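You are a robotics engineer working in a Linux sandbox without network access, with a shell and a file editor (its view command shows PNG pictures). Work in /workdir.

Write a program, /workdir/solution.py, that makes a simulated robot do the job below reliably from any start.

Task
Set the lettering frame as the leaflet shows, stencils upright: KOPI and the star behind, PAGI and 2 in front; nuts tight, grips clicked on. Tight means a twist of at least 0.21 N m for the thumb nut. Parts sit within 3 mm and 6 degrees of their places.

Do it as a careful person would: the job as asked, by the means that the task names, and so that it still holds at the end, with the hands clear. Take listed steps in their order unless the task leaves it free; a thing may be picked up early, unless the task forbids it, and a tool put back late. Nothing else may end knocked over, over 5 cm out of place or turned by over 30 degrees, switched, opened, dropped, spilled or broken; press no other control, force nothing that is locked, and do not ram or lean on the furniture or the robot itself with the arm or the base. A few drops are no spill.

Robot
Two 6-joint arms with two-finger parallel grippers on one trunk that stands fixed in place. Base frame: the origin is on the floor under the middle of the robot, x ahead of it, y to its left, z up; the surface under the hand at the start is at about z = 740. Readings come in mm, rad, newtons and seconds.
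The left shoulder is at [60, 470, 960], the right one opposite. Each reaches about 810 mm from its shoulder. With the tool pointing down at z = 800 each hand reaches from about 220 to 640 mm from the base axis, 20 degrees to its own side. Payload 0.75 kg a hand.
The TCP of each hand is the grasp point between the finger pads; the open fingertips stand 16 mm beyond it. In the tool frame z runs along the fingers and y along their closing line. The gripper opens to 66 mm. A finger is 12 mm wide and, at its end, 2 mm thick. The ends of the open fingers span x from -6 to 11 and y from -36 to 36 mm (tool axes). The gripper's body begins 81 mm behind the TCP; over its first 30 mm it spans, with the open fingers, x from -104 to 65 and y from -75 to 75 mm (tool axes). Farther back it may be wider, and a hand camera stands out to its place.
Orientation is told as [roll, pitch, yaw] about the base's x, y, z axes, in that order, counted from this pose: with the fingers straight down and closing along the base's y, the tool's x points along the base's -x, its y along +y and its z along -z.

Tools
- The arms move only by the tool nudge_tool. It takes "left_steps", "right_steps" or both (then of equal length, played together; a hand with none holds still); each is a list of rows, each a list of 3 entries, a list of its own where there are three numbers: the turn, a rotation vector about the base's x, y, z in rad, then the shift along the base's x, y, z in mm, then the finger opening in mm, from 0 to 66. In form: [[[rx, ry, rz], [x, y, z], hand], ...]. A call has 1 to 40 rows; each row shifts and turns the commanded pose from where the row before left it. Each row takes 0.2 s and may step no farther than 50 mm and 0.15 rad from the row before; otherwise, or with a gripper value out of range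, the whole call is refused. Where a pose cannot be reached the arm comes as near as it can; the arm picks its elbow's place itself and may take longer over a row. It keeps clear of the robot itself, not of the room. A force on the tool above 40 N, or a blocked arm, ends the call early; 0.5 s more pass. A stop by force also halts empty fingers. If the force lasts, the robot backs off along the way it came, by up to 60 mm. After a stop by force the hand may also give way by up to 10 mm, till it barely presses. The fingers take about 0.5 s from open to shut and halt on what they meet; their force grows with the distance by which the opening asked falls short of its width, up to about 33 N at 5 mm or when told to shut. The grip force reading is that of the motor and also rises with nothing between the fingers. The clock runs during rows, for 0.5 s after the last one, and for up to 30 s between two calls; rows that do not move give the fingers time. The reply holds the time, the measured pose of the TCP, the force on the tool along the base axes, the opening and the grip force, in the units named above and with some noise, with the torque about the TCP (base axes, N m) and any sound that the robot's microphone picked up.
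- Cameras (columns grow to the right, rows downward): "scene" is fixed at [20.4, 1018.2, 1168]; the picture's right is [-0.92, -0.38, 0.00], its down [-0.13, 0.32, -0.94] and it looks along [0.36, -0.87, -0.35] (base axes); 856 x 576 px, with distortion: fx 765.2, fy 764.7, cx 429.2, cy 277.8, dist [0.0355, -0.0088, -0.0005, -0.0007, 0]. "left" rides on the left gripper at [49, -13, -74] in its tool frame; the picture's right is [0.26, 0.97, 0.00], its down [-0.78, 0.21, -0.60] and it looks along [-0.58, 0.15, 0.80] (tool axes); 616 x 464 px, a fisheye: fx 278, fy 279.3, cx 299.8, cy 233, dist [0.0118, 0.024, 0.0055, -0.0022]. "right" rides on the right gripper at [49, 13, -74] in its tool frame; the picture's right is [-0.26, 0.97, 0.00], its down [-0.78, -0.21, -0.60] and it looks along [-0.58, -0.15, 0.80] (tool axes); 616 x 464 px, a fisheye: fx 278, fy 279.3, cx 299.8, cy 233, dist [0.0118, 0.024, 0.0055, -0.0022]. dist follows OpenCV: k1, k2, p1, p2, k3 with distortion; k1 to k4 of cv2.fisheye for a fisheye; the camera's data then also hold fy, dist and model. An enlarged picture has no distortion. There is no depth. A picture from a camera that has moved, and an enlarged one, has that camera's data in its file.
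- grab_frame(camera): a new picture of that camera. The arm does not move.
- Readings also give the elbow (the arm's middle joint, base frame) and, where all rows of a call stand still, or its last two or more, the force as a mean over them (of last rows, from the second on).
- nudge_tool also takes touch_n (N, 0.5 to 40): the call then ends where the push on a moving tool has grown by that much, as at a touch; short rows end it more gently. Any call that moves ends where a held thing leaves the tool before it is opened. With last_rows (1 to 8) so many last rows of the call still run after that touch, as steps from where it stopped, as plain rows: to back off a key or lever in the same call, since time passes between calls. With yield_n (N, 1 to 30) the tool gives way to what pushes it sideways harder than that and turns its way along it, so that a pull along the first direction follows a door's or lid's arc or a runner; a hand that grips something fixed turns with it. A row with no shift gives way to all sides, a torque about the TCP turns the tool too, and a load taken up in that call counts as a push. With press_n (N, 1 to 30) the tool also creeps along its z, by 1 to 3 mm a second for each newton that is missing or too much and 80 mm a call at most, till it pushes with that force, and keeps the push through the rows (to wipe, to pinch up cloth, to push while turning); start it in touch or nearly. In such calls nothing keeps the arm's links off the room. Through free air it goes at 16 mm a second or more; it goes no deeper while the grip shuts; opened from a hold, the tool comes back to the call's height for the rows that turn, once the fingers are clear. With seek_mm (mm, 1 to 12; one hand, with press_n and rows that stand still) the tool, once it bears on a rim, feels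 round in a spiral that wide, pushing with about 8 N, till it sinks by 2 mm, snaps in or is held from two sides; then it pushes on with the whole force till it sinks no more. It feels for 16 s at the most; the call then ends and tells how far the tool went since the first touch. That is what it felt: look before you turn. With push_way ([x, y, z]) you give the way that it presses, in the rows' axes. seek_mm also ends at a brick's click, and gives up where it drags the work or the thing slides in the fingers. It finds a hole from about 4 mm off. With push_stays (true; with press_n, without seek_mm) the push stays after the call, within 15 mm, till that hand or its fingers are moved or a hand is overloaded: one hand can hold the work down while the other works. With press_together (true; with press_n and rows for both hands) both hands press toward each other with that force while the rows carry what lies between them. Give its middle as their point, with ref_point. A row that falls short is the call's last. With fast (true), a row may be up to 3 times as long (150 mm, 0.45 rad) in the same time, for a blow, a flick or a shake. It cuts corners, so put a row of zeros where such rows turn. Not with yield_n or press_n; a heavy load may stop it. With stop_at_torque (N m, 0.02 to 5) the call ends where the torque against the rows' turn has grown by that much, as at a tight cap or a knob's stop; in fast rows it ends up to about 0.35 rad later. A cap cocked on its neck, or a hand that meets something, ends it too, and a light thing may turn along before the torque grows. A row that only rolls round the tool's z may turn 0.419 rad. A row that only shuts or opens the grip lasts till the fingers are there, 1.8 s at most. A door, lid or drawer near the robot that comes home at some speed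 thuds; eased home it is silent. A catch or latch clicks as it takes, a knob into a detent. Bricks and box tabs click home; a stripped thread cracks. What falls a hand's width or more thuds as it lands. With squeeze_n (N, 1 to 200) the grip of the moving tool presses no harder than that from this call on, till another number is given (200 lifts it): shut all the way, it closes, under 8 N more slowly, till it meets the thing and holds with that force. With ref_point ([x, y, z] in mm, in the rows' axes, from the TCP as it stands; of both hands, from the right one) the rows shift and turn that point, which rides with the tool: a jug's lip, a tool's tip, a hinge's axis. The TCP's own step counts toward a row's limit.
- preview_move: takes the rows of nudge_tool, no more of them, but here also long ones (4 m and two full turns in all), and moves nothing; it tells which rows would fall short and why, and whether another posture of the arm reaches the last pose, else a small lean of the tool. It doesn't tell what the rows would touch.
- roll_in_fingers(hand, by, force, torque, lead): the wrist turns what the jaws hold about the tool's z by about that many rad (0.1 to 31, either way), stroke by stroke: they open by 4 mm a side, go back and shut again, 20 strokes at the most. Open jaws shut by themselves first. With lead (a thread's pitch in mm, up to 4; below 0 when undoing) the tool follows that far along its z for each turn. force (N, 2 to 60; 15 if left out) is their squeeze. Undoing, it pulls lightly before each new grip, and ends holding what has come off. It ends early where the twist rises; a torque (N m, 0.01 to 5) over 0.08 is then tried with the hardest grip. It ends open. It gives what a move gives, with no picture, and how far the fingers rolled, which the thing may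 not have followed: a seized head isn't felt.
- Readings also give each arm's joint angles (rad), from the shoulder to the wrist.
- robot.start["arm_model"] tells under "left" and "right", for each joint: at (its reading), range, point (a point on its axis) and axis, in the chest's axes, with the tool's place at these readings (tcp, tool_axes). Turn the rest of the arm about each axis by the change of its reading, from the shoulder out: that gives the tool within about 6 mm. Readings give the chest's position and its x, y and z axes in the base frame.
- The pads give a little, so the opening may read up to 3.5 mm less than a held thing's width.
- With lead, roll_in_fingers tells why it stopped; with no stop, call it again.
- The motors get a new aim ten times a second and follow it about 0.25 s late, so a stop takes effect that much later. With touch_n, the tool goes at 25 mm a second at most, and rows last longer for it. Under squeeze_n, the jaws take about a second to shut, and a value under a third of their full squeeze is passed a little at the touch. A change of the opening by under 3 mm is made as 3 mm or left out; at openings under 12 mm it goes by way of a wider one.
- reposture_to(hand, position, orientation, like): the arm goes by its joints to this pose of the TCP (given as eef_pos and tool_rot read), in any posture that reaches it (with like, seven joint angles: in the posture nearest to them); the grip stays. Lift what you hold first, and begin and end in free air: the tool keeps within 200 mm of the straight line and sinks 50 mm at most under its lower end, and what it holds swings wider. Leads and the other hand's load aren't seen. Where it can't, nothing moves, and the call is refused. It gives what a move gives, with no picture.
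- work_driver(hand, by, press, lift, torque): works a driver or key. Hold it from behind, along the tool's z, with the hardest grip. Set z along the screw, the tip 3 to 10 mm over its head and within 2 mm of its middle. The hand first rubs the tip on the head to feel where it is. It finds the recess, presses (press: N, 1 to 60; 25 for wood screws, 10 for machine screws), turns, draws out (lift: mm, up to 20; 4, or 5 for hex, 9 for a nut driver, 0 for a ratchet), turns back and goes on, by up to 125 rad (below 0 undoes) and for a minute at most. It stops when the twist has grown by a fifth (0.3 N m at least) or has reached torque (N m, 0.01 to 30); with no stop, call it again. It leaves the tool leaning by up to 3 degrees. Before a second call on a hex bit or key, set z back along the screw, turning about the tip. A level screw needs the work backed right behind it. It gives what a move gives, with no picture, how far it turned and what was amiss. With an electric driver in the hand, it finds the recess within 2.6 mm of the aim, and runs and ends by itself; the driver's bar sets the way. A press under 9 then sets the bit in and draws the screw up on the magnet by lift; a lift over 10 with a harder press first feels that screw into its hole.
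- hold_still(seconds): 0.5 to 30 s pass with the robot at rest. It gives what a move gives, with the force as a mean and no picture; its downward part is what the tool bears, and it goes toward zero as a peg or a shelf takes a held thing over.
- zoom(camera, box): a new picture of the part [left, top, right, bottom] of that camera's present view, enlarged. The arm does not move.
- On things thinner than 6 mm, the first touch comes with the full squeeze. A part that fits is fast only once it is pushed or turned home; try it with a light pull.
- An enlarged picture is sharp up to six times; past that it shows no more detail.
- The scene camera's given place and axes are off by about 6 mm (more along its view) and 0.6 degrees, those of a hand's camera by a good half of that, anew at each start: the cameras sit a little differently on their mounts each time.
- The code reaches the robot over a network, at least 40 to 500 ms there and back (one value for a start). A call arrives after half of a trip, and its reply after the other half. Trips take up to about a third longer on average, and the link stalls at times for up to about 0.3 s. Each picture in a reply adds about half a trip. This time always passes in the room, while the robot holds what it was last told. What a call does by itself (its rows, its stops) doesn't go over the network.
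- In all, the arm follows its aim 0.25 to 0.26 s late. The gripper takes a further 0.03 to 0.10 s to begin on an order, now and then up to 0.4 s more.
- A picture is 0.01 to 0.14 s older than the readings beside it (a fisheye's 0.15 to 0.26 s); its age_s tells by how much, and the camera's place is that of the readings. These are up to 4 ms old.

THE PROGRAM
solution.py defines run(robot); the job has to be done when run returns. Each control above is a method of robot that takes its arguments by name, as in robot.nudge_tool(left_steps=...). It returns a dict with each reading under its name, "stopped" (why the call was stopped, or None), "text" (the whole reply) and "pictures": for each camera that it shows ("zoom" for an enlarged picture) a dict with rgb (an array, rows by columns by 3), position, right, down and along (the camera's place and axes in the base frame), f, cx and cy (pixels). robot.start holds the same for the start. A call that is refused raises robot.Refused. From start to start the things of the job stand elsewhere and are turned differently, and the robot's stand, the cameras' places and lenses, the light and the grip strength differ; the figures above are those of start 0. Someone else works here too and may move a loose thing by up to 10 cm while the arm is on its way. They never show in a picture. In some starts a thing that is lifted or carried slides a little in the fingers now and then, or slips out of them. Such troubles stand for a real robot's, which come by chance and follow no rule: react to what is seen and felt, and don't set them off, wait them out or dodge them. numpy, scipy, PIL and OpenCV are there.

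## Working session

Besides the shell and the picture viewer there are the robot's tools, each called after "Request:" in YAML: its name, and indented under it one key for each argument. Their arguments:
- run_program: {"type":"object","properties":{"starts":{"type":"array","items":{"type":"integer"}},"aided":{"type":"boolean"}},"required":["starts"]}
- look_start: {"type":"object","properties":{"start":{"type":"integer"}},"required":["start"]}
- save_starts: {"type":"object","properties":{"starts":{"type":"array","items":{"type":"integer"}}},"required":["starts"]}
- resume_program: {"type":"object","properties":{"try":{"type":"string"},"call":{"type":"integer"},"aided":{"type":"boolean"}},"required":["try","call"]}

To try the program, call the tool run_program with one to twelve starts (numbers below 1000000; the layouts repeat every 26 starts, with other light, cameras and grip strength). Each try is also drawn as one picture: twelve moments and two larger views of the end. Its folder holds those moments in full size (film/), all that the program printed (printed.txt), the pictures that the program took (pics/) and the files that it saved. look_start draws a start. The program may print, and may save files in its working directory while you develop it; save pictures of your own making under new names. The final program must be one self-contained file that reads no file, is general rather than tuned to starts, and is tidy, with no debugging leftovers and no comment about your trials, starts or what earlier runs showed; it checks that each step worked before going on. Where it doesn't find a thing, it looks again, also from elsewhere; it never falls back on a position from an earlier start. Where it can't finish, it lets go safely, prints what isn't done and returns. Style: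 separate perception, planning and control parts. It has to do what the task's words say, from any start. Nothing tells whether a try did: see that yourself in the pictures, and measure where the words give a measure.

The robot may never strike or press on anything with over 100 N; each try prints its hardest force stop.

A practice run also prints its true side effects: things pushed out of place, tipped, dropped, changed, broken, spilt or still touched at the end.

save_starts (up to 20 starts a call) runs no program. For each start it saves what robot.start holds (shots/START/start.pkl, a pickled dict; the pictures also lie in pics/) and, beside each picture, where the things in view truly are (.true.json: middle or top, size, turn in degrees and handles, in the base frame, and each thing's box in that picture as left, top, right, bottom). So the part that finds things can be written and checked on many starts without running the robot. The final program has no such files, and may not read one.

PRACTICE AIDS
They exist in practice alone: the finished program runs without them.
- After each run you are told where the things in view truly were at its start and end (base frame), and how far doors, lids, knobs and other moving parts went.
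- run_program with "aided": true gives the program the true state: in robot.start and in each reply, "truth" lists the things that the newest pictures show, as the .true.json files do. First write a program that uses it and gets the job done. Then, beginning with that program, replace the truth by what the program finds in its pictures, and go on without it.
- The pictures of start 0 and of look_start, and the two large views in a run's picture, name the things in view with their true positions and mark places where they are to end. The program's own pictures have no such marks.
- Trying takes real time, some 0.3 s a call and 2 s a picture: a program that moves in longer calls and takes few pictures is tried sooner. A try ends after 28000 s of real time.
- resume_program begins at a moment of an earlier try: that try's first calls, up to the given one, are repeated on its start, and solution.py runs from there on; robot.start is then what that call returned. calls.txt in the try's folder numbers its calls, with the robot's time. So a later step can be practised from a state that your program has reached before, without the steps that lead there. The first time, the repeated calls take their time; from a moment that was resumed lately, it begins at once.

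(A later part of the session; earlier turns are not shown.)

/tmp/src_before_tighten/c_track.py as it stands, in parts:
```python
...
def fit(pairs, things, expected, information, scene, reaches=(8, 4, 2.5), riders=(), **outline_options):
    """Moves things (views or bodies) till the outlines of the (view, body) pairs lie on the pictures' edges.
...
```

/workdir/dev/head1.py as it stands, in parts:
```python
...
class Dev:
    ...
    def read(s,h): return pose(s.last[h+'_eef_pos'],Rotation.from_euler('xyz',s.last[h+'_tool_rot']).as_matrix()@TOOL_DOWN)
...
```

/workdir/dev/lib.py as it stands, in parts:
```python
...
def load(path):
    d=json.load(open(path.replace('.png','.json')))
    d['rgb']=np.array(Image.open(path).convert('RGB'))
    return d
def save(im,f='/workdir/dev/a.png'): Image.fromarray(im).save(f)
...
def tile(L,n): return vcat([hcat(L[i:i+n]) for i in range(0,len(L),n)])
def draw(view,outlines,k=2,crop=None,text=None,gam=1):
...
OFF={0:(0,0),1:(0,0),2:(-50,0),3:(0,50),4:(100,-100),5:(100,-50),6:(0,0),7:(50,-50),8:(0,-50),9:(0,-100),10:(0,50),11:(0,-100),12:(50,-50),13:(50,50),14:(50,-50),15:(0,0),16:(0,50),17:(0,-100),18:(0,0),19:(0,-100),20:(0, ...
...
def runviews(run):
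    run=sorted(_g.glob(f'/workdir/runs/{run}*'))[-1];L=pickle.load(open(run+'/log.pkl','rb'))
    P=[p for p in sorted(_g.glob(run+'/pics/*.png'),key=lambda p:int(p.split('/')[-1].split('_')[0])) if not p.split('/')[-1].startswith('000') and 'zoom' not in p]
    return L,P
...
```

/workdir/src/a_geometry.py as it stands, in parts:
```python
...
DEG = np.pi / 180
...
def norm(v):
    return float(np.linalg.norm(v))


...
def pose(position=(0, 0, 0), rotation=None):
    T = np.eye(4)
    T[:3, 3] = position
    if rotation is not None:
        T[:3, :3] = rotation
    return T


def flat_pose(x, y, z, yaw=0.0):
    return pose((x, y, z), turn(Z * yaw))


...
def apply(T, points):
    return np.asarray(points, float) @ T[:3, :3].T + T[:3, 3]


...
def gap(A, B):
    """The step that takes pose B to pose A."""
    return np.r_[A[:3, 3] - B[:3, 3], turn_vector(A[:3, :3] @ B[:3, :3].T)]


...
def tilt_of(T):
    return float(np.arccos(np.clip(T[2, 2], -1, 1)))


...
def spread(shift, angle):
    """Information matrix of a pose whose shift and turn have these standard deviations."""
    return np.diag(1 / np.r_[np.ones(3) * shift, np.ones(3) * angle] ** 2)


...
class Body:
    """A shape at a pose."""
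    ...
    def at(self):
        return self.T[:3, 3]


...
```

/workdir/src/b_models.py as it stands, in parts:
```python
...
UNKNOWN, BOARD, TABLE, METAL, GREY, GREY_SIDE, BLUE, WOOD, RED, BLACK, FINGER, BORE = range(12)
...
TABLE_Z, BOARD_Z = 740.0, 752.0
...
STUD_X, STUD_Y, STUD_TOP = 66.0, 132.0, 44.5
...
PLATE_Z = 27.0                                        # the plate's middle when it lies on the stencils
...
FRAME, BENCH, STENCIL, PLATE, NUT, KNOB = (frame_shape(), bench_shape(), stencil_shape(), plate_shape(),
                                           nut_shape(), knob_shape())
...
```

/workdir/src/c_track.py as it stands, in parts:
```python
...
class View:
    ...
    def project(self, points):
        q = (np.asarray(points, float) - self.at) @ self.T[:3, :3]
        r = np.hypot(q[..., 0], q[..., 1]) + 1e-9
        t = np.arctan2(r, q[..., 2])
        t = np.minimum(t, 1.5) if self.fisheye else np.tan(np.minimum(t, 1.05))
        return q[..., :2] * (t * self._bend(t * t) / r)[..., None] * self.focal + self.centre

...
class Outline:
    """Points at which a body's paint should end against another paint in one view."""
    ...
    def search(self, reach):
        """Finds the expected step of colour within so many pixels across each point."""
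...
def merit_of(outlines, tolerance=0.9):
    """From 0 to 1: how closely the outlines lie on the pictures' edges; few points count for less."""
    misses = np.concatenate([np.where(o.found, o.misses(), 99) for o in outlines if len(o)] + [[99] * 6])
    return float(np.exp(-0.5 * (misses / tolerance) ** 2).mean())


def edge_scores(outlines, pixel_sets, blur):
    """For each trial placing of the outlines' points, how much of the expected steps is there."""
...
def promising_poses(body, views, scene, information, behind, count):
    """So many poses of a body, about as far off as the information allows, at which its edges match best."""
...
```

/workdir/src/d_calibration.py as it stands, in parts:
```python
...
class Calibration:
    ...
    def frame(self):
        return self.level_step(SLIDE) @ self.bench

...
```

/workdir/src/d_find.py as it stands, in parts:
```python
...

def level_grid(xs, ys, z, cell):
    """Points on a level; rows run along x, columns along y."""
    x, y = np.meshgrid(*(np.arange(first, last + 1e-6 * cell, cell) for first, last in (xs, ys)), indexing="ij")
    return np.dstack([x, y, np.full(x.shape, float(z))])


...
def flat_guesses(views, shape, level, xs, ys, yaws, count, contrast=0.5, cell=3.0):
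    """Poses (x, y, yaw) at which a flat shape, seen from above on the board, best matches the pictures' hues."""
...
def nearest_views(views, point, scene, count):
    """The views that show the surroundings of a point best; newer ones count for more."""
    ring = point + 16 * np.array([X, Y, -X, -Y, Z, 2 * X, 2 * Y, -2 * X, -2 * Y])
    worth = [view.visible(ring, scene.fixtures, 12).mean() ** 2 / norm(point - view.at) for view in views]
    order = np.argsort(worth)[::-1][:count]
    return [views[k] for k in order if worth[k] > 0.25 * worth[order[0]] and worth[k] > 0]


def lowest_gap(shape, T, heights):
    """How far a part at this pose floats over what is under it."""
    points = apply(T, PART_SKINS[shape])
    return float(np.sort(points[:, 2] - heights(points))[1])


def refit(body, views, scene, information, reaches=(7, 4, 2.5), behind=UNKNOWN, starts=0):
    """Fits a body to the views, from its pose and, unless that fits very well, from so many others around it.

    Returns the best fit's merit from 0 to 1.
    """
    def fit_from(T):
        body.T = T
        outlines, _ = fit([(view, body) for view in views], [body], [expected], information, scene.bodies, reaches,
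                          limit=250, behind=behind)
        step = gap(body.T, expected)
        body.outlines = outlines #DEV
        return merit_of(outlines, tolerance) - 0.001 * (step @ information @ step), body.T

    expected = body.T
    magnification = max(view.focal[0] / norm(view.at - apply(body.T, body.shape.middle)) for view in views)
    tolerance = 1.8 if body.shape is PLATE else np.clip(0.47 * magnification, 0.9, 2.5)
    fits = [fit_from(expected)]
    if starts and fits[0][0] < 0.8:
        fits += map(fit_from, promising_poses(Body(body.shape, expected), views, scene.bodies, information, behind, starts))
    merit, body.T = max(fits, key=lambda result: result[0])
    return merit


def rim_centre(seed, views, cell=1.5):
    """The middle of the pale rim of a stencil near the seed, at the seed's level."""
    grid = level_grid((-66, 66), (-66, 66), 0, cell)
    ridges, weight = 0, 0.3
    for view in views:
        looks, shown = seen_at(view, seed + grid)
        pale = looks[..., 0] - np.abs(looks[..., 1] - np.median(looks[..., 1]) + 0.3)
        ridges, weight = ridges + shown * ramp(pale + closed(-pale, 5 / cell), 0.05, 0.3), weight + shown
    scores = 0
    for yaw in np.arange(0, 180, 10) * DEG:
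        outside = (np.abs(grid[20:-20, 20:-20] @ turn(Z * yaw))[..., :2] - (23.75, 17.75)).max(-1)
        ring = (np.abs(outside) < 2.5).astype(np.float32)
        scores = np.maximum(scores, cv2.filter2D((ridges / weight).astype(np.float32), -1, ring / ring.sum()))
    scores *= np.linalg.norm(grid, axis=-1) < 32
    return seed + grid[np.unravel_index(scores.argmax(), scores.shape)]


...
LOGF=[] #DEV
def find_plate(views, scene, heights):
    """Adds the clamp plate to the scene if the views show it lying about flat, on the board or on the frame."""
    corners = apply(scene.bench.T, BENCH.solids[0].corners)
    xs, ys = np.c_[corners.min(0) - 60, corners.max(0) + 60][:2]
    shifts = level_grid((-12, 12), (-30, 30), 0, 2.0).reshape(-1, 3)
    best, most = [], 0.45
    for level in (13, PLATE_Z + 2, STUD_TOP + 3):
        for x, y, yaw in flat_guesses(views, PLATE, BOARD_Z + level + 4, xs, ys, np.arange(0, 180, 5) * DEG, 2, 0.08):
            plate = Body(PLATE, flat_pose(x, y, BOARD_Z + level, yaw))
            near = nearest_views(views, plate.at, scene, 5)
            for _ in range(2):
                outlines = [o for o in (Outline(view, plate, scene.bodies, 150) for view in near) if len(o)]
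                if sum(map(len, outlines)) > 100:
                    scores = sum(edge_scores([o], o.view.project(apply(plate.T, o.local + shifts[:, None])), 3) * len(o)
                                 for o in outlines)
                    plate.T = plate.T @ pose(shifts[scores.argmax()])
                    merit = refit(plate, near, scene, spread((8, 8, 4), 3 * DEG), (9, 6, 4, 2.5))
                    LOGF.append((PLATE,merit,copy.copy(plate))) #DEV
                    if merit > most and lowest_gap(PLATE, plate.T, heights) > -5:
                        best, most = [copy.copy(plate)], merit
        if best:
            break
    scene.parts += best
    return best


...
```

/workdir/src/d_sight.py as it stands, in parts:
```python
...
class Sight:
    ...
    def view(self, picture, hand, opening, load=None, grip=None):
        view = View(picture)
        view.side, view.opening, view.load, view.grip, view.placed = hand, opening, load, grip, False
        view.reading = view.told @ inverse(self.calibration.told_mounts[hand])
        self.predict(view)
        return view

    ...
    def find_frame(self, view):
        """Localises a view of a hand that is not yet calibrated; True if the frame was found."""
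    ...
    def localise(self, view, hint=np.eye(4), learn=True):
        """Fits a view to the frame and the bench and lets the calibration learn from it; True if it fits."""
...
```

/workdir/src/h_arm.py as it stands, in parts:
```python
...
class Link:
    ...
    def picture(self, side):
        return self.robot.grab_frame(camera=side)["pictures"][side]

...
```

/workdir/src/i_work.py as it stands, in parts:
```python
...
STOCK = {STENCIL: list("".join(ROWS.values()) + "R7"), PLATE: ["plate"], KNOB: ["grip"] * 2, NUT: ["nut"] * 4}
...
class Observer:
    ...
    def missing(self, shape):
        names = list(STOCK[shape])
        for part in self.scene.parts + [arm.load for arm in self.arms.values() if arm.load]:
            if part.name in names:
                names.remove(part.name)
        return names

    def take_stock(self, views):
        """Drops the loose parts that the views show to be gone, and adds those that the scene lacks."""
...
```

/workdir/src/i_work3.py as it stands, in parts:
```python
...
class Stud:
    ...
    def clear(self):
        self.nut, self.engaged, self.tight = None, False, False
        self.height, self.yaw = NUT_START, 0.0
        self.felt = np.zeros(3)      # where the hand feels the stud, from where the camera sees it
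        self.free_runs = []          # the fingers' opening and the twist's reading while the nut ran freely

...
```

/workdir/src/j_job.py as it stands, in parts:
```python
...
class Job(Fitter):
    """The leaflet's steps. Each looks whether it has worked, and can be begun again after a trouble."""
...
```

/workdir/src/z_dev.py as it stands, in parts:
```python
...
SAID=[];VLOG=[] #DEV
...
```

```bash
cd /workdir; cat > dev/resurvey.py <<'E'
exec(open('/workdir/dev/lib.py').read())
class PicRobot(FakeRobot):
    def grab_frame(s,camera): return {'pictures':{camera:s.next}}
def first_survey(S,run='031',fresh=False):
    st=pickle.load(open(f'/workdir/shots/{S}/start.pkl','rb'));L,P=runviews(f'{run}_start{S}')
    r=PicRobot(st);j=Job(r);j.find_frame();V=[];seen_right=False
    for d,p in zip(L['V'],P):
        if d['side']=='left' and seen_right or len(V)>=14 or d['load']: break
        if d['opening']<64: break
        seen_right|=d['side']=='right';r.next=load(p);V.append(j.picture(j.arms[d['side']]))
    V=[v for v in V if v.side in j.sight.calibrated]
    for v in V: j.sight.localise(v,learn=False)
    return j,V
def truths(S):
    T={}
    for c in ['scene','left','right']:
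        for t in json.load(open(f'/workdir/shots/{S}/pics/000_{c}.true.json'))['things']: T[(t['name'],tuple(t['centre']))]=t
    return list(T.values())
if __name__=='__main__':
  for S in sys.argv[1:]:
    t0=time.process_time();j,V=first_survey(int(S));t1=time.process_time();LOGF.clear();SAID.clear();j.take_stock(V)
    print('==',S,len(V),[int(v.placed) for v in V],'time %.0f %.0f'%(t1-t0,time.process_time()-t1),'frame',j.scene.frame.at[:2]-np.add((501,160),OFF[int(S)%26]))
    for e in LOGF:
        if e[0] is PLATE: print('  plate %.2f'%e[1],e[2].at.round());continue
        n={STENCIL:'st',NUT:'nut',KNOB:'knob'}[e[0]]
        if n=='st' and e[3]>0.62: continue
        print('  ',n,e[1].round(),'hint %.2f merit %.2f'%e[2:4],*( (e[4].at.round(),int(tilt_of(e[4].T)/DEG)) if e[4] else ()),'*' if e[4] in j.scene.parts else '',len(e[5]))
    print('  missing',sum((j.missing(s) for s in STOCK),[]),'truth',[(t['name'],t['centre']) for t in truths(S) if 'nut' in t['name'] or 'grip' in t['name']])
E
(python3 dev/resurvey.py 46 31 28 35 > /tmp/a.txt 2>&1 &  python3 dev/resurvey.py 51 39 36 33 > /tmp/b.txt 2>&1; wait); cat /tmp/a.txt /tmp/b.txt
```

```text
== 46 14 [1, 1, 1, 1, 1, 1, 1, 1, 1, 1, 1, 0, 1, 1] time 6 86 frame [13.07  2.  ]
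   st [ 475. -120.  755.] hint 0.41 merit 0.54 [ 470. -114.  764.] 3  2
   st [ 479. -104.  755.] hint 0.32 merit 0.58 [ 470. -114.  763.] 2 * 3
   st [ 660. -176.  755.] hint 0.30 merit 0.53 [ 654. -165.  761.] 0  4
   st [ 556. -188.  755.] hint 0.29 merit 0.42 [ 560. -179.  760.] 4  4
   st [ 665. -160.  755.] hint 0.25 merit 0.53 [ 654. -165.  761.] 0  4
   st [ 570. -181.  755.] hint 0.21 merit 0.42 [ 560. -179.  759.] 4  4
   st [ 388. -124.  755.] hint 0.21 merit 0.41 [ 388. -121.  764.] 5  3
   st [ 557. -170.  755.] hint 0.18 merit 0.42 [ 560. -179.  760.] 4  4
   st [ 402. -117.  755.] hint 0.16 merit 0.36 [ 389. -120.  763.] 14  3
   st [ 373. -132.  755.] hint 0.15 merit 0.35 [ 389. -120.  763.] 14  3
   st [ 458. -205.  755.] hint 0.14 merit 0.33 [ 464. -198.  754.] 4  2
   st [ 381. -110.  755.] hint 0.14 merit 0.37 [ 389. -120.  765.] 9  3
   st [ 569. -199.  755.] hint 0.13 merit 0.42 [ 560. -179.  759.] 5  4
   st [ 401. -135.  755.] hint 0.13 merit 0.37 [ 388. -124.  756.] 2  3
  plate 0.84 [456. 534. 765.]
  plate 0.84 [456. 534. 764.]
  plate 0.23 [ 480. -146.  764.]
  plate 0.28 [ 482. -150.  762.]
   knob [289. 385. 754.] hint 0.87 merit 0.82 [290. 385. 759.] 109 * 4
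   knob [312.  59. 754.] hint 0.85 merit 0.70 [315.  54. 756.] 80 * 4
   nut [365. 139. 762.] hint 0.80 merit 0.74 [365. 137. 760.] 2 * 4
   nut [293. 304. 752.] hint 0.78 merit 0.78 [295. 304. 754.] 89 * 4
   nut [369.  19. 762.] hint 0.77 merit 0.55 [368.  19. 761.] 7  4
   nut [304. 251. 752.] hint 0.77 merit 0.75 [305. 250. 753.] 47 * 3
   nut [684. -29. 752.] hint 0.68 merit 0.53 [676. -30. 755.] 27  4
   nut [666. -31. 762.] hint 0.56 merit 0.35 [674. -29. 758.] 136  4
   nut [ 657. -101.  762.] hint 0.53 merit 0.38 [ 653. -108.  763.] 161  4
   nut [676. -15. 752.] hint 0.51 merit 0.50 [677. -25. 755.] 126  4
   nut [652. -11. 762.] hint 0.45 merit 0.33 [662. -22. 763.] 156  4
   nut [276. 119. 752.] hint 0.44 merit 0.73 [277. 122. 753.] 84 * 2
  missing ['O', 'P', 'A', 'G', '2', 'R', '7'] truth [('thumb nut', [345.0, 149.0, 760.0]), ('thumb nut', [291.0, 320.0, 754.0]), ('thumb nut', [297.0, 266.0, 753.0]), ('thumb nut', [339.0, 31.0, 760.0]), ('lifting grip', [294.0, 401.0, 758.0])]
== 31 14 [1, 1, 1, 1, 0, 0, 1, 1, 1, 1, 0, 1, 1, 0] time 5 85 frame [ 9. 12.]
   st [ 713. -277.  755.] hint 0.32 merit 0.33 [ 710. -274.  757.] 2  4
   st [ 617. -280.  755.] hint 0.29 merit 0.25 [ 621. -274.  758.] 5  4
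   st [ 443. -136.  755.] hint 0.26 merit 0.48 [ 454. -129.  763.] 1  4
   st [ 452. -202.  755.] hint 0.22 merit 0.55 [ 456. -200.  760.] 1 * 3
   st [ 623. -265.  755.] hint 0.20 merit 0.36 [ 618. -272.  759.] 0  4
   st [ 548. -283.  755.] hint 0.19 merit 0.53 [ 539. -272.  760.] 2  3
   st [ 629. -211.  755.] hint 0.18 merit 0.51 [ 623. -200.  759.] 2  4
   st [ 707. -292.  755.] hint 0.17 merit 0.33 [ 710. -274.  757.] 2  4
   st [ 635. -277.  755.] hint 0.17 merit 0.36 [ 618. -272.  759.] 0  4
   st [ 461. -136.  755.] hint 0.16 merit 0.48 [ 454. -129.  763.] 1  4
   st [ 602. -286.  755.] hint 0.16 merit 0.25 [ 621. -274.  758.] 5  4
   st [ 707. -262.  755.] hint 0.15 merit 0.33 [ 710. -274.  757.] 2  4
   st [ 728. -283.  755.] hint 0.15 merit 0.33 [ 710. -274.  757.] 2  4
   st [ 476. -130.  755.] hint 0.13 merit 0.47 [ 454. -129.  763.] 1  3
   st [ 725. -265.  755.] hint 0.13 merit 0.33 [ 710. -274.  757.] 2  4
   st [ 605. -268.  755.] hint 0.13 merit 0.25 [ 621. -274.  758.] 5  4
  plate 0.25 [ 544. -237.  765.]
  plate 0.23 [ 544. -239.  761.]
  plate 0.27 [638. 166. 763.]
  plate 0.39 [640. 166. 759.]
  plate 0.24 [ 571. -230.  778.]
  plate 0.23 [ 571. -230.  778.]
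  plate 0.17 [573. 459. 787.]
  plate 0.26 [571. 454. 791.]
  plate 0.24 [573. 436. 806.]
  plate 0.20 [573. 445. 808.]
  plate 0.15 [544. 374. 799.]
  plate 0.15 [545. 375. 798.]
   knob [431. -40. 766.] hint 0.84 merit 0.77 [432. -36. 769.] 79 * 1
   knob [440. 278. 766.] hint 0.83 merit 0.76 [443. 277. 766.] 85 * 4
   nut [461. 224. 762.] hint 0.82 merit 0.73 [461. 222. 760.] 5 * 4
   nut [416. 158. 762.] hint 0.81 merit 0.63 [415. 157. 760.] 2 * 3
   nut [476. 140. 762.] hint 0.76 merit 0.78 [477. 139. 760.] 1 * 4
   nut [446.  26. 762.] hint 0.70 merit 0.77 [449.  25. 761.] 3 * 4
  missing ['K', 'O', 'P', '*', 'P', 'A', 'G', 'R', '7', 'plate'] truth [('thumb nut', [453.0, 210.0, 760.0]), ('thumb nut', [468.0, 128.0, 760.0]), ('thumb nut', [440.0, 14.0, 760.0]), ('thumb nut', [407.0, 144.0, 760.0]), ('lifting grip', [434.0, 264.0, 765.0])]
== 28 14 [1, 1, 1, 1, 1, 1, 1, 1, 1, 1, 1, 1, 1, 1] time 6 20 frame [-2.96 10.02]
  plate 0.78 [418. 495. 765.]
  plate 0.78 [418. 495. 765.]
  plate 0.28 [ 385. -186.  757.]
  plate 0.37 [ 404. -185.  759.]
   knob [275.  -4. 766.] hint 0.87 merit 0.81 [278. -10. 766.] 85 * 3
   knob [218. 395. 754.] hint 0.75 merit 0.76 [223. 401. 755.] 79 * 3
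   nut [317. 206. 762.] hint 0.83 merit 0.86 [318. 206. 761.] 2 * 4
   nut [281.  50. 762.] hint 0.80 merit 0.84 [281.  51. 760.] 1 * 3
   nut [299. 110. 762.] hint 0.80 merit 0.86 [299. 109. 760.] 1 * 4
   nut [188.  38. 752.] hint 0.78 merit 0.33 [194.  32. 754.] 88  1
   nut [308. 329. 762.] hint 0.71 merit 0.85 [309. 329. 761.] 3 * 3
  missing [] truth [('thumb nut', [321.0, 196.0, 760.0]), ('thumb nut', [312.0, 319.0, 760.0]), ('thumb nut', [302.0, 99.0, 760.0]), ('thumb nut', [284.0, 41.0, 760.0]), ('lifting grip', [226.0, 391.0, 753.0])]
== 35 14 [1, 1, 1, 1, 0, 0, 1, 1, 1, 1, 1, 1, 1, 1] time 6 39 frame [19.11 -6.98]
  plate 0.77 [490. 384. 766.]
  plate 0.77 [490. 384. 766.]
  plate 0.48 [560.  83. 757.]
  plate 0.53 [561.  82. 756.]
   knob [ 359. -112.  766.] hint 0.88 merit 0.84 [ 361. -112.  766.] 82 * 4
   knob [365. 260. 766.] hint 0.84 merit 0.79 [365. 255. 765.] 83 * 4
   nut [371.  23. 762.] hint 0.82 merit 0.73 [372.  21. 760.] 2 * 4
   nut [353. 152. 762.] hint 0.78 merit 0.72 [352. 150. 760.] 6 * 4
   nut [308. -43. 752.] hint 0.76 merit 0.79 [310. -43. 757.] 90 * 2
   nut [380.  98. 762.] hint 0.74 merit 0.72 [379.  96. 760.] 5 * 4
  missing [] truth [('thumb nut', [290.0, -37.0, 754.0]), ('thumb nut', [360.0, 103.0, 760.0]), ('thumb nut', [353.0, 28.0, 760.0]), ('thumb nut', [332.0, 157.0, 760.0]), ('lifting grip', [346.0, 260.0, 765.0])]
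== 51 14 [1, 1, 1, 1, 1, 0, 1, 1, 1, 0, 0, 1, 1, 0] time 6 70 frame [-12.85  -1.01]
   st [ 470. -112.  755.] hint 0.37 merit 0.48 [ 463. -113.  762.] 1  3
   st [ 455. -118.  755.] hint 0.28 merit 0.48 [ 463. -113.  762.] 1  3
   st [ 647. -178.  755.] hint 0.27 merit 0.47 [ 636. -176.  761.] 0  4
   st [ 476. -127.  755.] hint 0.25 merit 0.47 [ 463. -113.  762.] 1  4
   st [ 458. -100.  755.] hint 0.24 merit 0.48 [ 463. -113.  762.] 1  3
   st [ 485. -106.  755.] hint 0.24 merit 0.48 [ 463. -113.  762.] 1  3
   st [ 545. -193.  755.] hint 0.23 merit 0.35 [ 548. -185.  758.] 179  4
   st [371. -46. 755.] hint 0.21 merit 0.44 [382. -43. 759.] 0  4
   st [473. -94. 755.] hint 0.18 merit 0.48 [ 463. -113.  762.] 1  3
   st [ 365. -118.  755.] hint 0.17 merit 0.32 [ 371. -126.  780.] 86  2
   st [ 479. -193.  755.] hint 0.16 merit 0.31 [ 465. -186.  755.] 0  3
   st [ 551. -178.  755.] hint 0.16 merit 0.35 [ 548. -185.  758.] 179  4
   st [ 461. -133.  755.] hint 0.16 merit 0.47 [ 463. -113.  762.] 1  4
   st [ 554. -124.  755.] hint 0.16 merit 0.40 [ 550. -114.  762.] 178  4
   st [ 491. -121.  755.] hint 0.14 merit 0.47 [ 463. -113.  762.] 1  4
   st [ 641. -193.  755.] hint 0.13 merit 0.47 [ 636. -176.  761.] 0  4
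   st [ 641. -163.  755.] hint 0.13 merit 0.47 [ 636. -176.  761.] 0  4
  plate 0.61 [508. 534. 769.]
  plate 0.61 [508. 534. 769.]
  plate 0.23 [ 494. -143.  767.]
  plate 0.23 [ 494. -143.  767.]
   knob [401.  95. 766.] hint 0.89 merit 0.55 [397.  89. 766.] 85 * 4
   knob [422. 350. 766.] hint 0.87 merit 0.67 [422. 354. 766.] 83 * 4
   nut [278. -40. 752.] hint 0.83 merit 0.29 [287. -52. 757.] 130  1
   nut [329.  86. 752.] hint 0.82 merit 0.58 [332.  86. 753.] 35 * 2
   nut [329. 296. 752.] hint 0.81 merit 0.69 [331. 297. 752.] 43 * 4
   nut [293. -46. 752.] hint 0.80 merit 0.28 [288. -55. 754.] 159  1
   nut [389. 203. 762.] hint 0.78 merit 0.72 [388. 201. 760.] 4 * 4
   nut [368. 155. 762.] hint 0.76 merit 0.61 [370. 152. 760.] 3 * 4
  missing ['K', 'O', 'P', '*', 'P', 'A', 'G', 'I', '2', 'R', '7'] truth [('thumb nut', [383.0, 154.0, 760.0]), ('thumb nut', [401.0, 202.0, 760.0]), ('thumb nut', [345.0, 297.0, 752.0]), ('thumb nut', [345.0, 89.0, 751.0]), ('lifting grip', [434.0, 354.0, 765.0])]
== 39 14 [1, 1, 1, 1, 0, 0, 1, 1, 1, 0, 0, 1, 1, 0] time 6 68 frame [ 2.09 -3.98]
   st [ 482. -118.  755.] hint 0.40 merit 0.38 [ 480. -118.  764.] 1  3
   st [572. -43. 755.] hint 0.33 merit 0.56 [566. -45. 758.] 0 * 3
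   st [ 497. -112.  755.] hint 0.29 merit 0.38 [ 480. -118.  764.] 1  3
   st [ 656. -193.  755.] hint 0.28 merit 0.36 [ 643. -186.  764.] 3  4
   st [ 476. -103.  755.] hint 0.28 merit 0.38 [ 480. -118.  764.] 1  3
   st [ 467. -124.  755.] hint 0.27 merit 0.38 [ 480. -118.  764.] 1  3
   st [ 494. -130.  755.] hint 0.25 merit 0.38 [ 480. -118.  764.] 1  4
   st [383. -49. 755.] hint 0.24 merit 0.33 [395. -43. 765.] 9  3
   st [ 557. -199.  755.] hint 0.22 merit 0.29 [ 559. -186.  763.] 9  4
   st [ 479. -136.  755.] hint 0.18 merit 0.38 [ 480. -118.  764.] 1  4
   st [491. -97. 755.] hint 0.17 merit 0.38 [ 480. -118.  764.] 1  3
   st [ 491. -196.  755.] hint 0.17 merit 0.51 [ 477. -188.  761.] 2  3
   st [ 392. -115.  755.] hint 0.17 merit 0.42 [ 394. -116.  757.] 1  2
   st [ 461. -109.  755.] hint 0.17 merit 0.38 [ 480. -118.  764.] 1  3
   st [ 569. -187.  755.] hint 0.16 merit 0.29 [ 559. -186.  763.] 9  4
   st [ 410. -115.  755.] hint 0.15 merit 0.42 [ 394. -116.  757.] 1  2
   st [ 650. -208.  755.] hint 0.15 merit 0.26 [ 636. -184.  766.] 10  4
  plate 0.88 [524. 532. 769.]
  plate 0.88 [524. 532. 769.]
  plate 0.41 [523. 458. 767.]
  plate 0.42 [523. 458. 767.]
   knob [380. 407. 766.] hint 0.86 merit 0.79 [380. 411. 766.] 88 * 3
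   knob [374.  11. 766.] hint 0.83 merit 0.67 [376.   7. 765.] 80 * 3
   nut [293. -40. 752.] hint 0.83 merit 0.33 [298. -41. 753.] 49  1
   nut [344. 230. 752.] hint 0.80 merit 0.71 [344. 229. 751.] 15 * 4
   nut [362.  68. 762.] hint 0.78 merit 0.75 [360.  67. 760.] 5 * 3
   nut [341. 188. 752.] hint 0.76 merit 0.75 [341. 185. 755.] 90 * 4
   nut [305. -52. 752.] hint 0.76 merit 0.44 [308. -54. 754.] 90  1
   nut [308. -34. 752.] hint 0.70 merit 0.32 [307. -38. 753.] 88  1
   nut [419. 266. 762.] hint 0.58 merit 0.79 [423. 267. 761.] 3 * 4
  missing ['K', 'P', '*', 'P', 'A', 'G', 'I', '2', 'R', '7'] truth [('thumb nut', [421.0, 271.0, 760.0]), ('thumb nut', [343.0, 233.0, 750.0]), ('thumb nut', [339.0, 189.0, 754.0]), ('thumb nut', [358.0, 71.0, 760.0]), ('lifting grip', [378.0, 415.0, 765.0])]
== 36 14 [1, 1, 1, 1, 1, 1, 1, 1, 1, 1, 1, 1, 1, 0] time 6 28 frame [-4.92 14.  ]
  plate 0.86 [466. 549. 765.]
  plate 0.86 [466. 549. 765.]
  plate 0.45 [526. 237. 760.]
  plate 0.47 [526. 237. 760.]
   knob [365.  65. 766.] hint 0.89 merit 0.86 [366.  65. 766.] 83 * 4
   knob [302. 413. 766.] hint 0.84 merit 0.84 [305. 408. 766.] 81 * 3
   nut [275. 320. 752.] hint 0.76 merit 0.82 [277. 319. 754.] 90 * 4
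   nut [284. 245. 752.] hint 0.76 merit 0.84 [283. 247. 754.] 90 * 4
   nut [284.  80. 752.] hint 0.73 merit 0.74 [284.  82. 755.] 86 * 2
   nut [353. 278. 762.] hint 0.71 merit 0.79 [354. 278. 760.] 4 * 4
  missing [] truth [('thumb nut', [282.0, 305.0, 754.0]), ('thumb nut', [359.0, 264.0, 760.0]), ('thumb nut', [288.0, 234.0, 754.0]), ('thumb nut', [289.0, 68.0, 754.0]), ('lifting grip', [310.0, 394.0, 765.0])]
== 33 14 [1, 1, 1, 1, 1, 0, 1, 1, 1, 1, 1, 1, 1, 1] time 6 28 frame [-15.95   0.03]
  plate 0.26 [ 457. -193.  760.]
  plate 0.12 [ 457. -221.  760.]
  plate 0.44 [562. 145. 761.]
  plate 0.43 [562. 143. 761.]
  plate 0.43 [464. 432. 770.]
  plate 0.63 [477. 433. 764.]
  plate 0.20 [462. 356. 776.]
  plate 0.31 [471. 355. 768.]
   knob [371. -31. 766.] hint 0.86 merit 0.84 [372. -32. 766.] 83 * 3
   knob [299. 204. 754.] hint 0.86 merit 0.80 [298. 203. 759.] 178 * 4
   nut [334.  47. 752.] hint 0.82 merit 0.78 [333.  47. 751.] 18 * 3
   nut [285. -14. 752.] hint 0.80 merit 0.49 [296.  -9. 753.] 92  1
   nut [361. 146. 762.] hint 0.75 merit 0.81 [361. 146. 761.] 0 * 4
   nut [393. 230. 762.] hint 0.73 merit 0.80 [391. 229. 761.] 4 * 3
   nut [405.  96. 762.] hint 0.72 merit 0.84 [406.  93. 761.] 1 * 4
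  missing [] truth [('thumb nut', [418.0, 242.0, 760.0]), ('thumb nut', [344.0, 65.0, 751.0]), ('thumb nut', [421.0, 105.0, 760.0]), ('thumb nut', [381.0, 161.0, 760.0]), ('lifting grip', [323.0, 222.0, 760.0])]
```

```bash
cd /workdir; python3 - <<'E'
import re
p='src/d_find.py';s=open(p).read()
old=s[s.index('def refit('):s.index('def rim_centre')]
new='''def refit(body, views, scene, information, reaches=(7, 4, 2.5), behind=UNKNOWN, starts=0):
    """Fits a body to the views, from its pose and, unless that fits very well, from so many others around it.

    Several views may turn a little against each other. Returns the best fit's merit from 0 to 1.
    """
    def fit_from(T):
        body.T, probes = T, [copy.copy(view) for view in views]
        things = [body] + probes[1:]
        outlines, _ = fit([(probe, body) for probe in probes], things, expected, held, scene.bodies, reaches,
                          limit=250, behind=behind)
        step = np.concatenate([gap(thing.T, T) for thing, T in zip(things, expected)])
        body.outlines = outlines #DEV
        return merit_of(outlines, tolerance) - 0.001 * (step @ held @ step), body.T

    expected = [body.T] + [view.T for view in views[1:]]
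    held = block_diag(information, *[VIEW_PLAY] * len(views[1:]))
    magnification = max(view.focal[0] / norm(view.at - apply(body.T, body.shape.middle)) for view in views)
    tolerance = 1.8 if body.shape is PLATE else np.clip(0.47 * magnification, 0.9, 2.5)
    fits = [fit_from(body.T)]
    if starts and fits[0][0] < 0.8:
        fits += map(fit_from, promising_poses(Body(body.shape, expected[0]), views, scene.bodies, information, behind, starts))
    merit, body.T = max(fits, key=lambda result: result[0])
    return merit


'''
s=s.replace(old,new)
s=s.replace('''def level_grid(''','''VIEW_PLAY = spread(0.7, 0.4 * DEG)


def level_grid(''',1)
open(p,'w').write(s)
E
(python3 dev/resurvey.py 46 31 28 35 > /tmp/a.txt 2>&1 &  python3 dev/resurvey.py 51 39 36 33 > /tmp/b.txt 2>&1; wait); cat /tmp/a.txt /tmp/b.txt | sed 's/ truth.*//'
```

```text
== 46 14 [1, 1, 1, 1, 1, 1, 1, 1, 1, 1, 1, 0, 1, 1] time 5 24 frame [13.07  2.  ]
  plate 0.87 [457. 534. 765.]
  plate 0.87 [457. 534. 765.]
  plate 0.25 [ 482. -144.  764.]
  plate 0.18 [ 505. -148.  759.]
   knob [289. 385. 754.] hint 0.87 merit 0.86 [290. 385. 758.] 109 * 4
   knob [312.  59. 754.] hint 0.85 merit 0.84 [314.  53. 755.] 83 * 4
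   nut [365. 139. 762.] hint 0.80 merit 0.84 [364. 137. 759.] 0 * 4
   nut [293. 304. 752.] hint 0.78 merit 0.84 [294. 304. 754.] 89 * 4
   nut [369.  19. 762.] hint 0.77 merit 0.77 [368.  18. 760.] 4 * 4
   nut [304. 251. 752.] hint 0.77 merit 0.81 [305. 250. 752.] 47 * 3
  missing []
== 31 14 [1, 1, 1, 1, 0, 0, 1, 1, 1, 1, 0, 1, 1, 0] time 6 35 frame [ 9. 12.]
  plate 0.28 [ 547. -236.  763.]
  plate 0.33 [ 569. -238.  757.]
  plate 0.47 [639. 167. 760.]
  plate 0.44 [640. 167. 760.]
  plate 0.28 [ 572. -230.  778.]
  plate 0.28 [ 572. -230.  776.]
  plate 0.21 [574. 462. 781.]
  plate 0.21 [579. 462. 780.]
  plate 0.21 [572. 437. 801.]
  plate 0.20 [573. 445. 807.]
  plate 0.14 [534. 374. 798.]
  plate 0.28 [521. 382. 803.]
   knob [431. -40. 766.] hint 0.84 merit 0.77 [432. -36. 769.] 79 * 1
   knob [440. 278. 766.] hint 0.83 merit 0.85 [443. 277. 766.] 83 * 4
   nut [461. 224. 762.] hint 0.82 merit 0.78 [461. 223. 759.] 4 * 4
   nut [416. 158. 762.] hint 0.81 merit 0.81 [414. 157. 760.] 1 * 3
   nut [476. 140. 762.] hint 0.76 merit 0.85 [477. 140. 759.] 1 * 4
   nut [446.  26. 762.] hint 0.71 merit 0.86 [449.  26. 760.] 0 * 4
  missing ['plate']
== 28 14 [1, 1, 1, 1, 1, 1, 1, 1, 1, 1, 1, 1, 1, 1] time 5 20 frame [-2.96 10.02]
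  plate 0.79 [418. 495. 765.]
  plate 0.78 [418. 495. 765.]
  plate 0.38 [ 429. -186.  753.]
  plate 0.39 [ 405. -187.  752.]
   knob [275.  -4. 766.] hint 0.87 merit 0.87 [278. -10. 765.] 84 * 3
   knob [218. 395. 754.] hint 0.75 merit 0.76 [223. 402. 754.] 80 * 3
   nut [317. 206. 762.] hint 0.83 merit 0.88 [318. 206. 761.] 1 * 4
   nut [281.  50. 762.] hint 0.80 merit 0.85 [281.  51. 761.] 0 * 3
   nut [299. 110. 762.] hint 0.80 merit 0.89 [299. 109. 760.] 1 * 4
   nut [188.  38. 752.] hint 0.78 merit 0.33 [194.  32. 754.] 88  1
   nut [308. 329. 762.] hint 0.71 merit 0.85 [309. 329. 761.] 3 * 3
  missing []
== 35 14 [1, 1, 1, 1, 0, 0, 1, 1, 1, 1, 1, 1, 1, 1] time 5 20 frame [19.11 -6.98]
  plate 0.86 [489. 384. 766.]
  plate 0.86 [489. 384. 766.]
  plate 0.39 [546.  89. 769.]
  plate 0.48 [545.  63. 772.]
   knob [ 359. -112.  766.] hint 0.88 merit 0.87 [ 361. -112.  766.] 83 * 4
   knob [365. 260. 766.] hint 0.84 merit 0.80 [365. 255. 765.] 85 * 4
   nut [371.  23. 762.] hint 0.82 merit 0.83 [372.  21. 759.] 1 * 4
   nut [353. 152. 762.] hint 0.78 merit 0.83 [351. 150. 760.] 5 * 4
   nut [308. -43. 752.] hint 0.76 merit 0.84 [310. -43. 756.] 90 * 2
   nut [380.  98. 762.] hint 0.74 merit 0.83 [380.  97. 759.] 1 * 4
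  missing []
== 51 14 [1, 1, 1, 1, 1, 0, 1, 1, 1, 0, 0, 1, 1, 0] time 5 31 frame [-12.85  -1.01]
   st [ 671. -181.  755.] hint 0.03 merit 0.43 [ 637. -177.  752.] 16  4
  plate 0.80 [512. 533. 770.]
  plate 0.80 [512. 533. 770.]
  plate 0.30 [ 496. -145.  761.]
  plate 0.28 [ 482. -149.  756.]
   knob [401.  95. 766.] hint 0.89 merit 0.79 [396.  89. 766.] 83 * 4
   knob [422. 350. 766.] hint 0.87 merit 0.88 [422. 354. 766.] 79 * 4
   nut [278. -40. 752.] hint 0.83 merit 0.29 [287. -52. 757.] 130  1
   nut [329.  86. 752.] hint 0.81 merit 0.72 [330.  87. 753.] 34 * 2
   nut [329. 296. 752.] hint 0.81 merit 0.78 [332. 297. 752.] 41 * 4
   nut [293. -46. 752.] hint 0.81 merit 0.28 [288. -55. 754.] 159  1
   nut [389. 203. 762.] hint 0.78 merit 0.80 [388. 200. 760.] 4 * 4
   nut [368. 155. 762.] hint 0.76 merit 0.80 [370. 151. 760.] 1 * 4
  missing ['P']
== 39 14 [1, 1, 1, 1, 0, 0, 1, 1, 1, 0, 0, 1, 1, 0] time 5 40 frame [ 2.09 -3.98]
   st [ 656. -193.  755.] hint 0.28 merit 0.62 [ 646. -187.  759.] 1 * 4
  plate 0.91 [525. 532. 769.]
  plate 0.91 [525. 532. 769.]
  plate 0.48 [524. 459. 769.]
  plate 0.48 [524. 459. 769.]
   knob [380. 407. 766.] hint 0.86 merit 0.80 [380. 411. 766.] 87 * 3
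   knob [374.  11. 766.] hint 0.83 merit 0.60 [375.   9. 768.] 98 * 3
   nut [293. -40. 752.] hint 0.83 merit 0.33 [298. -41. 753.] 49  1
   nut [344. 230. 752.] hint 0.80 merit 0.77 [344. 229. 750.] 17 * 4
   nut [362.  68. 762.] hint 0.79 merit 0.83 [359.  67. 761.] 1 * 3
   nut [305. -52. 752.] hint 0.76 merit 0.44 [308. -54. 754.] 90  1
   nut [341. 188. 752.] hint 0.76 merit 0.78 [341. 185. 755.] 90 * 4
   nut [308. -34. 752.] hint 0.70 merit 0.32 [307. -38. 753.] 88  1
   nut [419. 266. 762.] hint 0.58 merit 0.82 [424. 267. 761.] 3 * 4
  missing []
== 36 14 [1, 1, 1, 1, 1, 1, 1, 1, 1, 1, 1, 1, 1, 0] time 5 25 frame [-4.92 14.  ]
  plate 0.86 [466. 549. 765.]
  plate 0.86 [466. 549. 765.]
  plate 0.36 [526. 232. 764.]
  plate 0.42 [516. 226. 775.]
   knob [365.  65. 766.] hint 0.89 merit 0.88 [366.  64. 766.] 82 * 4
   knob [302. 413. 766.] hint 0.84 merit 0.85 [305. 408. 765.] 81 * 3
   nut [275. 320. 752.] hint 0.76 merit 0.83 [277. 319. 753.] 88 * 4
   nut [284. 245. 752.] hint 0.76 merit 0.83 [283. 247. 754.] 90 * 4
   nut [284.  80. 752.] hint 0.73 merit 0.81 [284.  82. 754.] 89 * 2
   nut [353. 278. 762.] hint 0.71 merit 0.82 [354. 278. 760.] 3 * 4
  missing []
== 33 14 [1, 1, 1, 1, 1, 0, 1, 1, 1, 1, 1, 1, 1, 1] time 5 23 frame [-15.95   0.03]
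  plate 0.21 [ 461. -224.  762.]
  plate 0.26 [ 456. -192.  759.]
  plate 0.38 [563. 146. 763.]
  plate 0.36 [553. 139. 774.]
  plate 0.62 [464. 432. 766.]
  plate 0.81 [477. 434. 766.]
  plate 0.27 [462. 358. 775.]
  plate 0.37 [472. 359. 775.]
   knob [371. -31. 766.] hint 0.86 merit 0.83 [372. -31. 765.] 83 * 3
   knob [299. 204. 754.] hint 0.86 merit 0.81 [298. 202. 759.] 179 * 4
   nut [334.  47. 752.] hint 0.82 merit 0.80 [333.  47. 752.] 18 * 3
   nut [285. -14. 752.] hint 0.80 merit 0.49 [296.  -9. 753.] 92  1
   nut [361. 146. 762.] hint 0.75 merit 0.82 [361. 146. 760.] 0 * 4
   nut [393. 230. 762.] hint 0.73 merit 0.82 [391. 229. 761.] 3 * 3
   nut [405.  96. 762.] hint 0.72 merit 0.86 [406.  93. 761.] 2 * 4
  missing []
```

```bash
cd /workdir; python3 - <<'E'
p='src/d_find.py';s=open(p).read()
old=s[s.index('    best, most = [], 0.45'):s.index('    scene.parts += best')]
new='''    best, most = [], 0.6
    for level in (13, PLATE_Z + 2, STUD_TOP + 3):
        guesses = [flat_pose(x, y, BOARD_Z + level, yaw) for x, y, yaw in
                   flat_guesses(views, PLATE, BOARD_Z + level + 4, xs, ys, np.arange(0, 180, 5) * DEG, 12, 0.08)]
        for T in [T for T in guesses if lowest_gap(PLATE, T, heights) > -3][:5]:
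            plate, near = Body(PLATE, T), nearest_views(views, T[:3, 3], scene, 5)
            for _ in range(2):
                outlines = [o for o in (Outline(view, plate, scene.bodies, 150) for view in near) if len(o)]
                if sum(map(len, outlines)) > 100 and most < 0.75:
                    scores = sum(edge_scores([o], o.view.project(apply(plate.T, o.local + shifts[:, None])), 3) * len(o)
                                 for o in outlines)
                    plate.T = plate.T @ pose(shifts[scores.argmax()])
                    merit = refit(plate, near, scene, spread((8, 8, 4), 3 * DEG), (9, 6, 4, 2.5))
                    LOGF.append((PLATE,merit,copy.copy(plate))) #DEV
                    if merit > most and lowest_gap(PLATE, plate.T, heights) > -5:
                        best, most = [copy.copy(plate)], merit
        if best:
            break
'''
s=s.replace(old,new);open(p,'w').write(s)
E
cat > /tmp/t.py <<'E'
exec(open('/workdir/dev/resurvey.py').read().split("if __name__")[0])
j,V=first_survey(51);j.take_stock(V)
print([(p.name,p.at.round().tolist()) for p in j.scene.parts if p.shape is STENCIL]);print([(t['name'],t['centre']) for t in truths(51) if 'P' in t['name']])
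for e in LOGF:
    if e[0] is STENCIL: print(e[1].round(),'%.2f %.2f'%e[2:4],e[4].at.round())
ims=[]
for v in V[8:14]:
    O=[Outline(v,b,j.scene.bodies) for b in j.scene.bodies]
    for o in O:o.search(3)
    ims.append(draw(v,O,1))
save(tile(ims,3))
E
(python3 dev/resurvey.py 31 33 > /tmp/a.txt 2>&1 &  python3 /tmp/t.py > /tmp/b.txt 2>&1; wait); cat /tmp/a.txt /tmp/b.txt | sed 's/ truth.*//' | grep -v "nut\|knob"
```

```text
== 31 14 [1, 1, 1, 1, 0, 0, 1, 1, 1, 1, 0, 1, 1, 0] time 5 24 frame [ 9. 12.]
  plate 0.28 [ 547. -236.  763.]
  plate 0.33 [ 569. -238.  757.]
  plate 0.25 [ 581. -237.  761.]
  plate 0.38 [ 615. -240.  751.]
  plate 0.80 [578. 450. 767.]
  missing []
== 33 14 [1, 1, 1, 1, 1, 0, 1, 1, 1, 1, 1, 1, 1, 1] time 5 19 frame [-15.95   0.03]
  plate 0.21 [ 461. -224.  762.]
  plate 0.26 [ 456. -192.  759.]
  plate 0.82 [477. 434. 766.]
  missing []
[('I', [467.0, -113.0, 760.0]), ('I', [534.0, -38.0, 759.0]), ('*', [634.0, -179.0, 758.0]), ('7', [547.0, -188.0, 759.0]), ('P', [382.0, -40.0, 761.0]), ('2', [366.0, -117.0, 759.0]), ('A', [468.0, -185.0, 760.0]), ('K', [549.0, -114.0, 760.0]), ('O', [369.0, -198.0, 760.0]), ('R', [467.0, -42.0, 760.0]), ('G', [632.0, -114.0, 761.0])]
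[]
[ 470. -112.  755.] 0.37 0.78 [ 467. -113.  760.]
[542. -37. 755.] 0.33 0.81 [534. -38. 759.]
[ 647. -178.  755.] 0.27 0.76 [ 634. -179.  758.]
[ 545. -193.  755.] 0.23 0.81 [ 547. -188.  759.]
[371. -46. 755.] 0.21 0.80 [382. -40. 761.]
[ 365. -118.  755.] 0.17 0.70 [ 366. -117.  759.]
[ 479. -193.  755.] 0.16 0.81 [ 468. -185.  760.]
[ 554. -124.  755.] 0.16 0.84 [ 549. -114.  760.]
[ 359. -208.  755.] 0.12 0.76 [ 369. -198.  760.]
[485. -37. 755.] 0.08 0.80 [467. -42. 760.]
[ 647. -109.  755.] 0.06 0.79 [ 632. -114.  761.]
[ 671. -181.  755.] 0.03 0.43 [ 637. -177.  752.]
```

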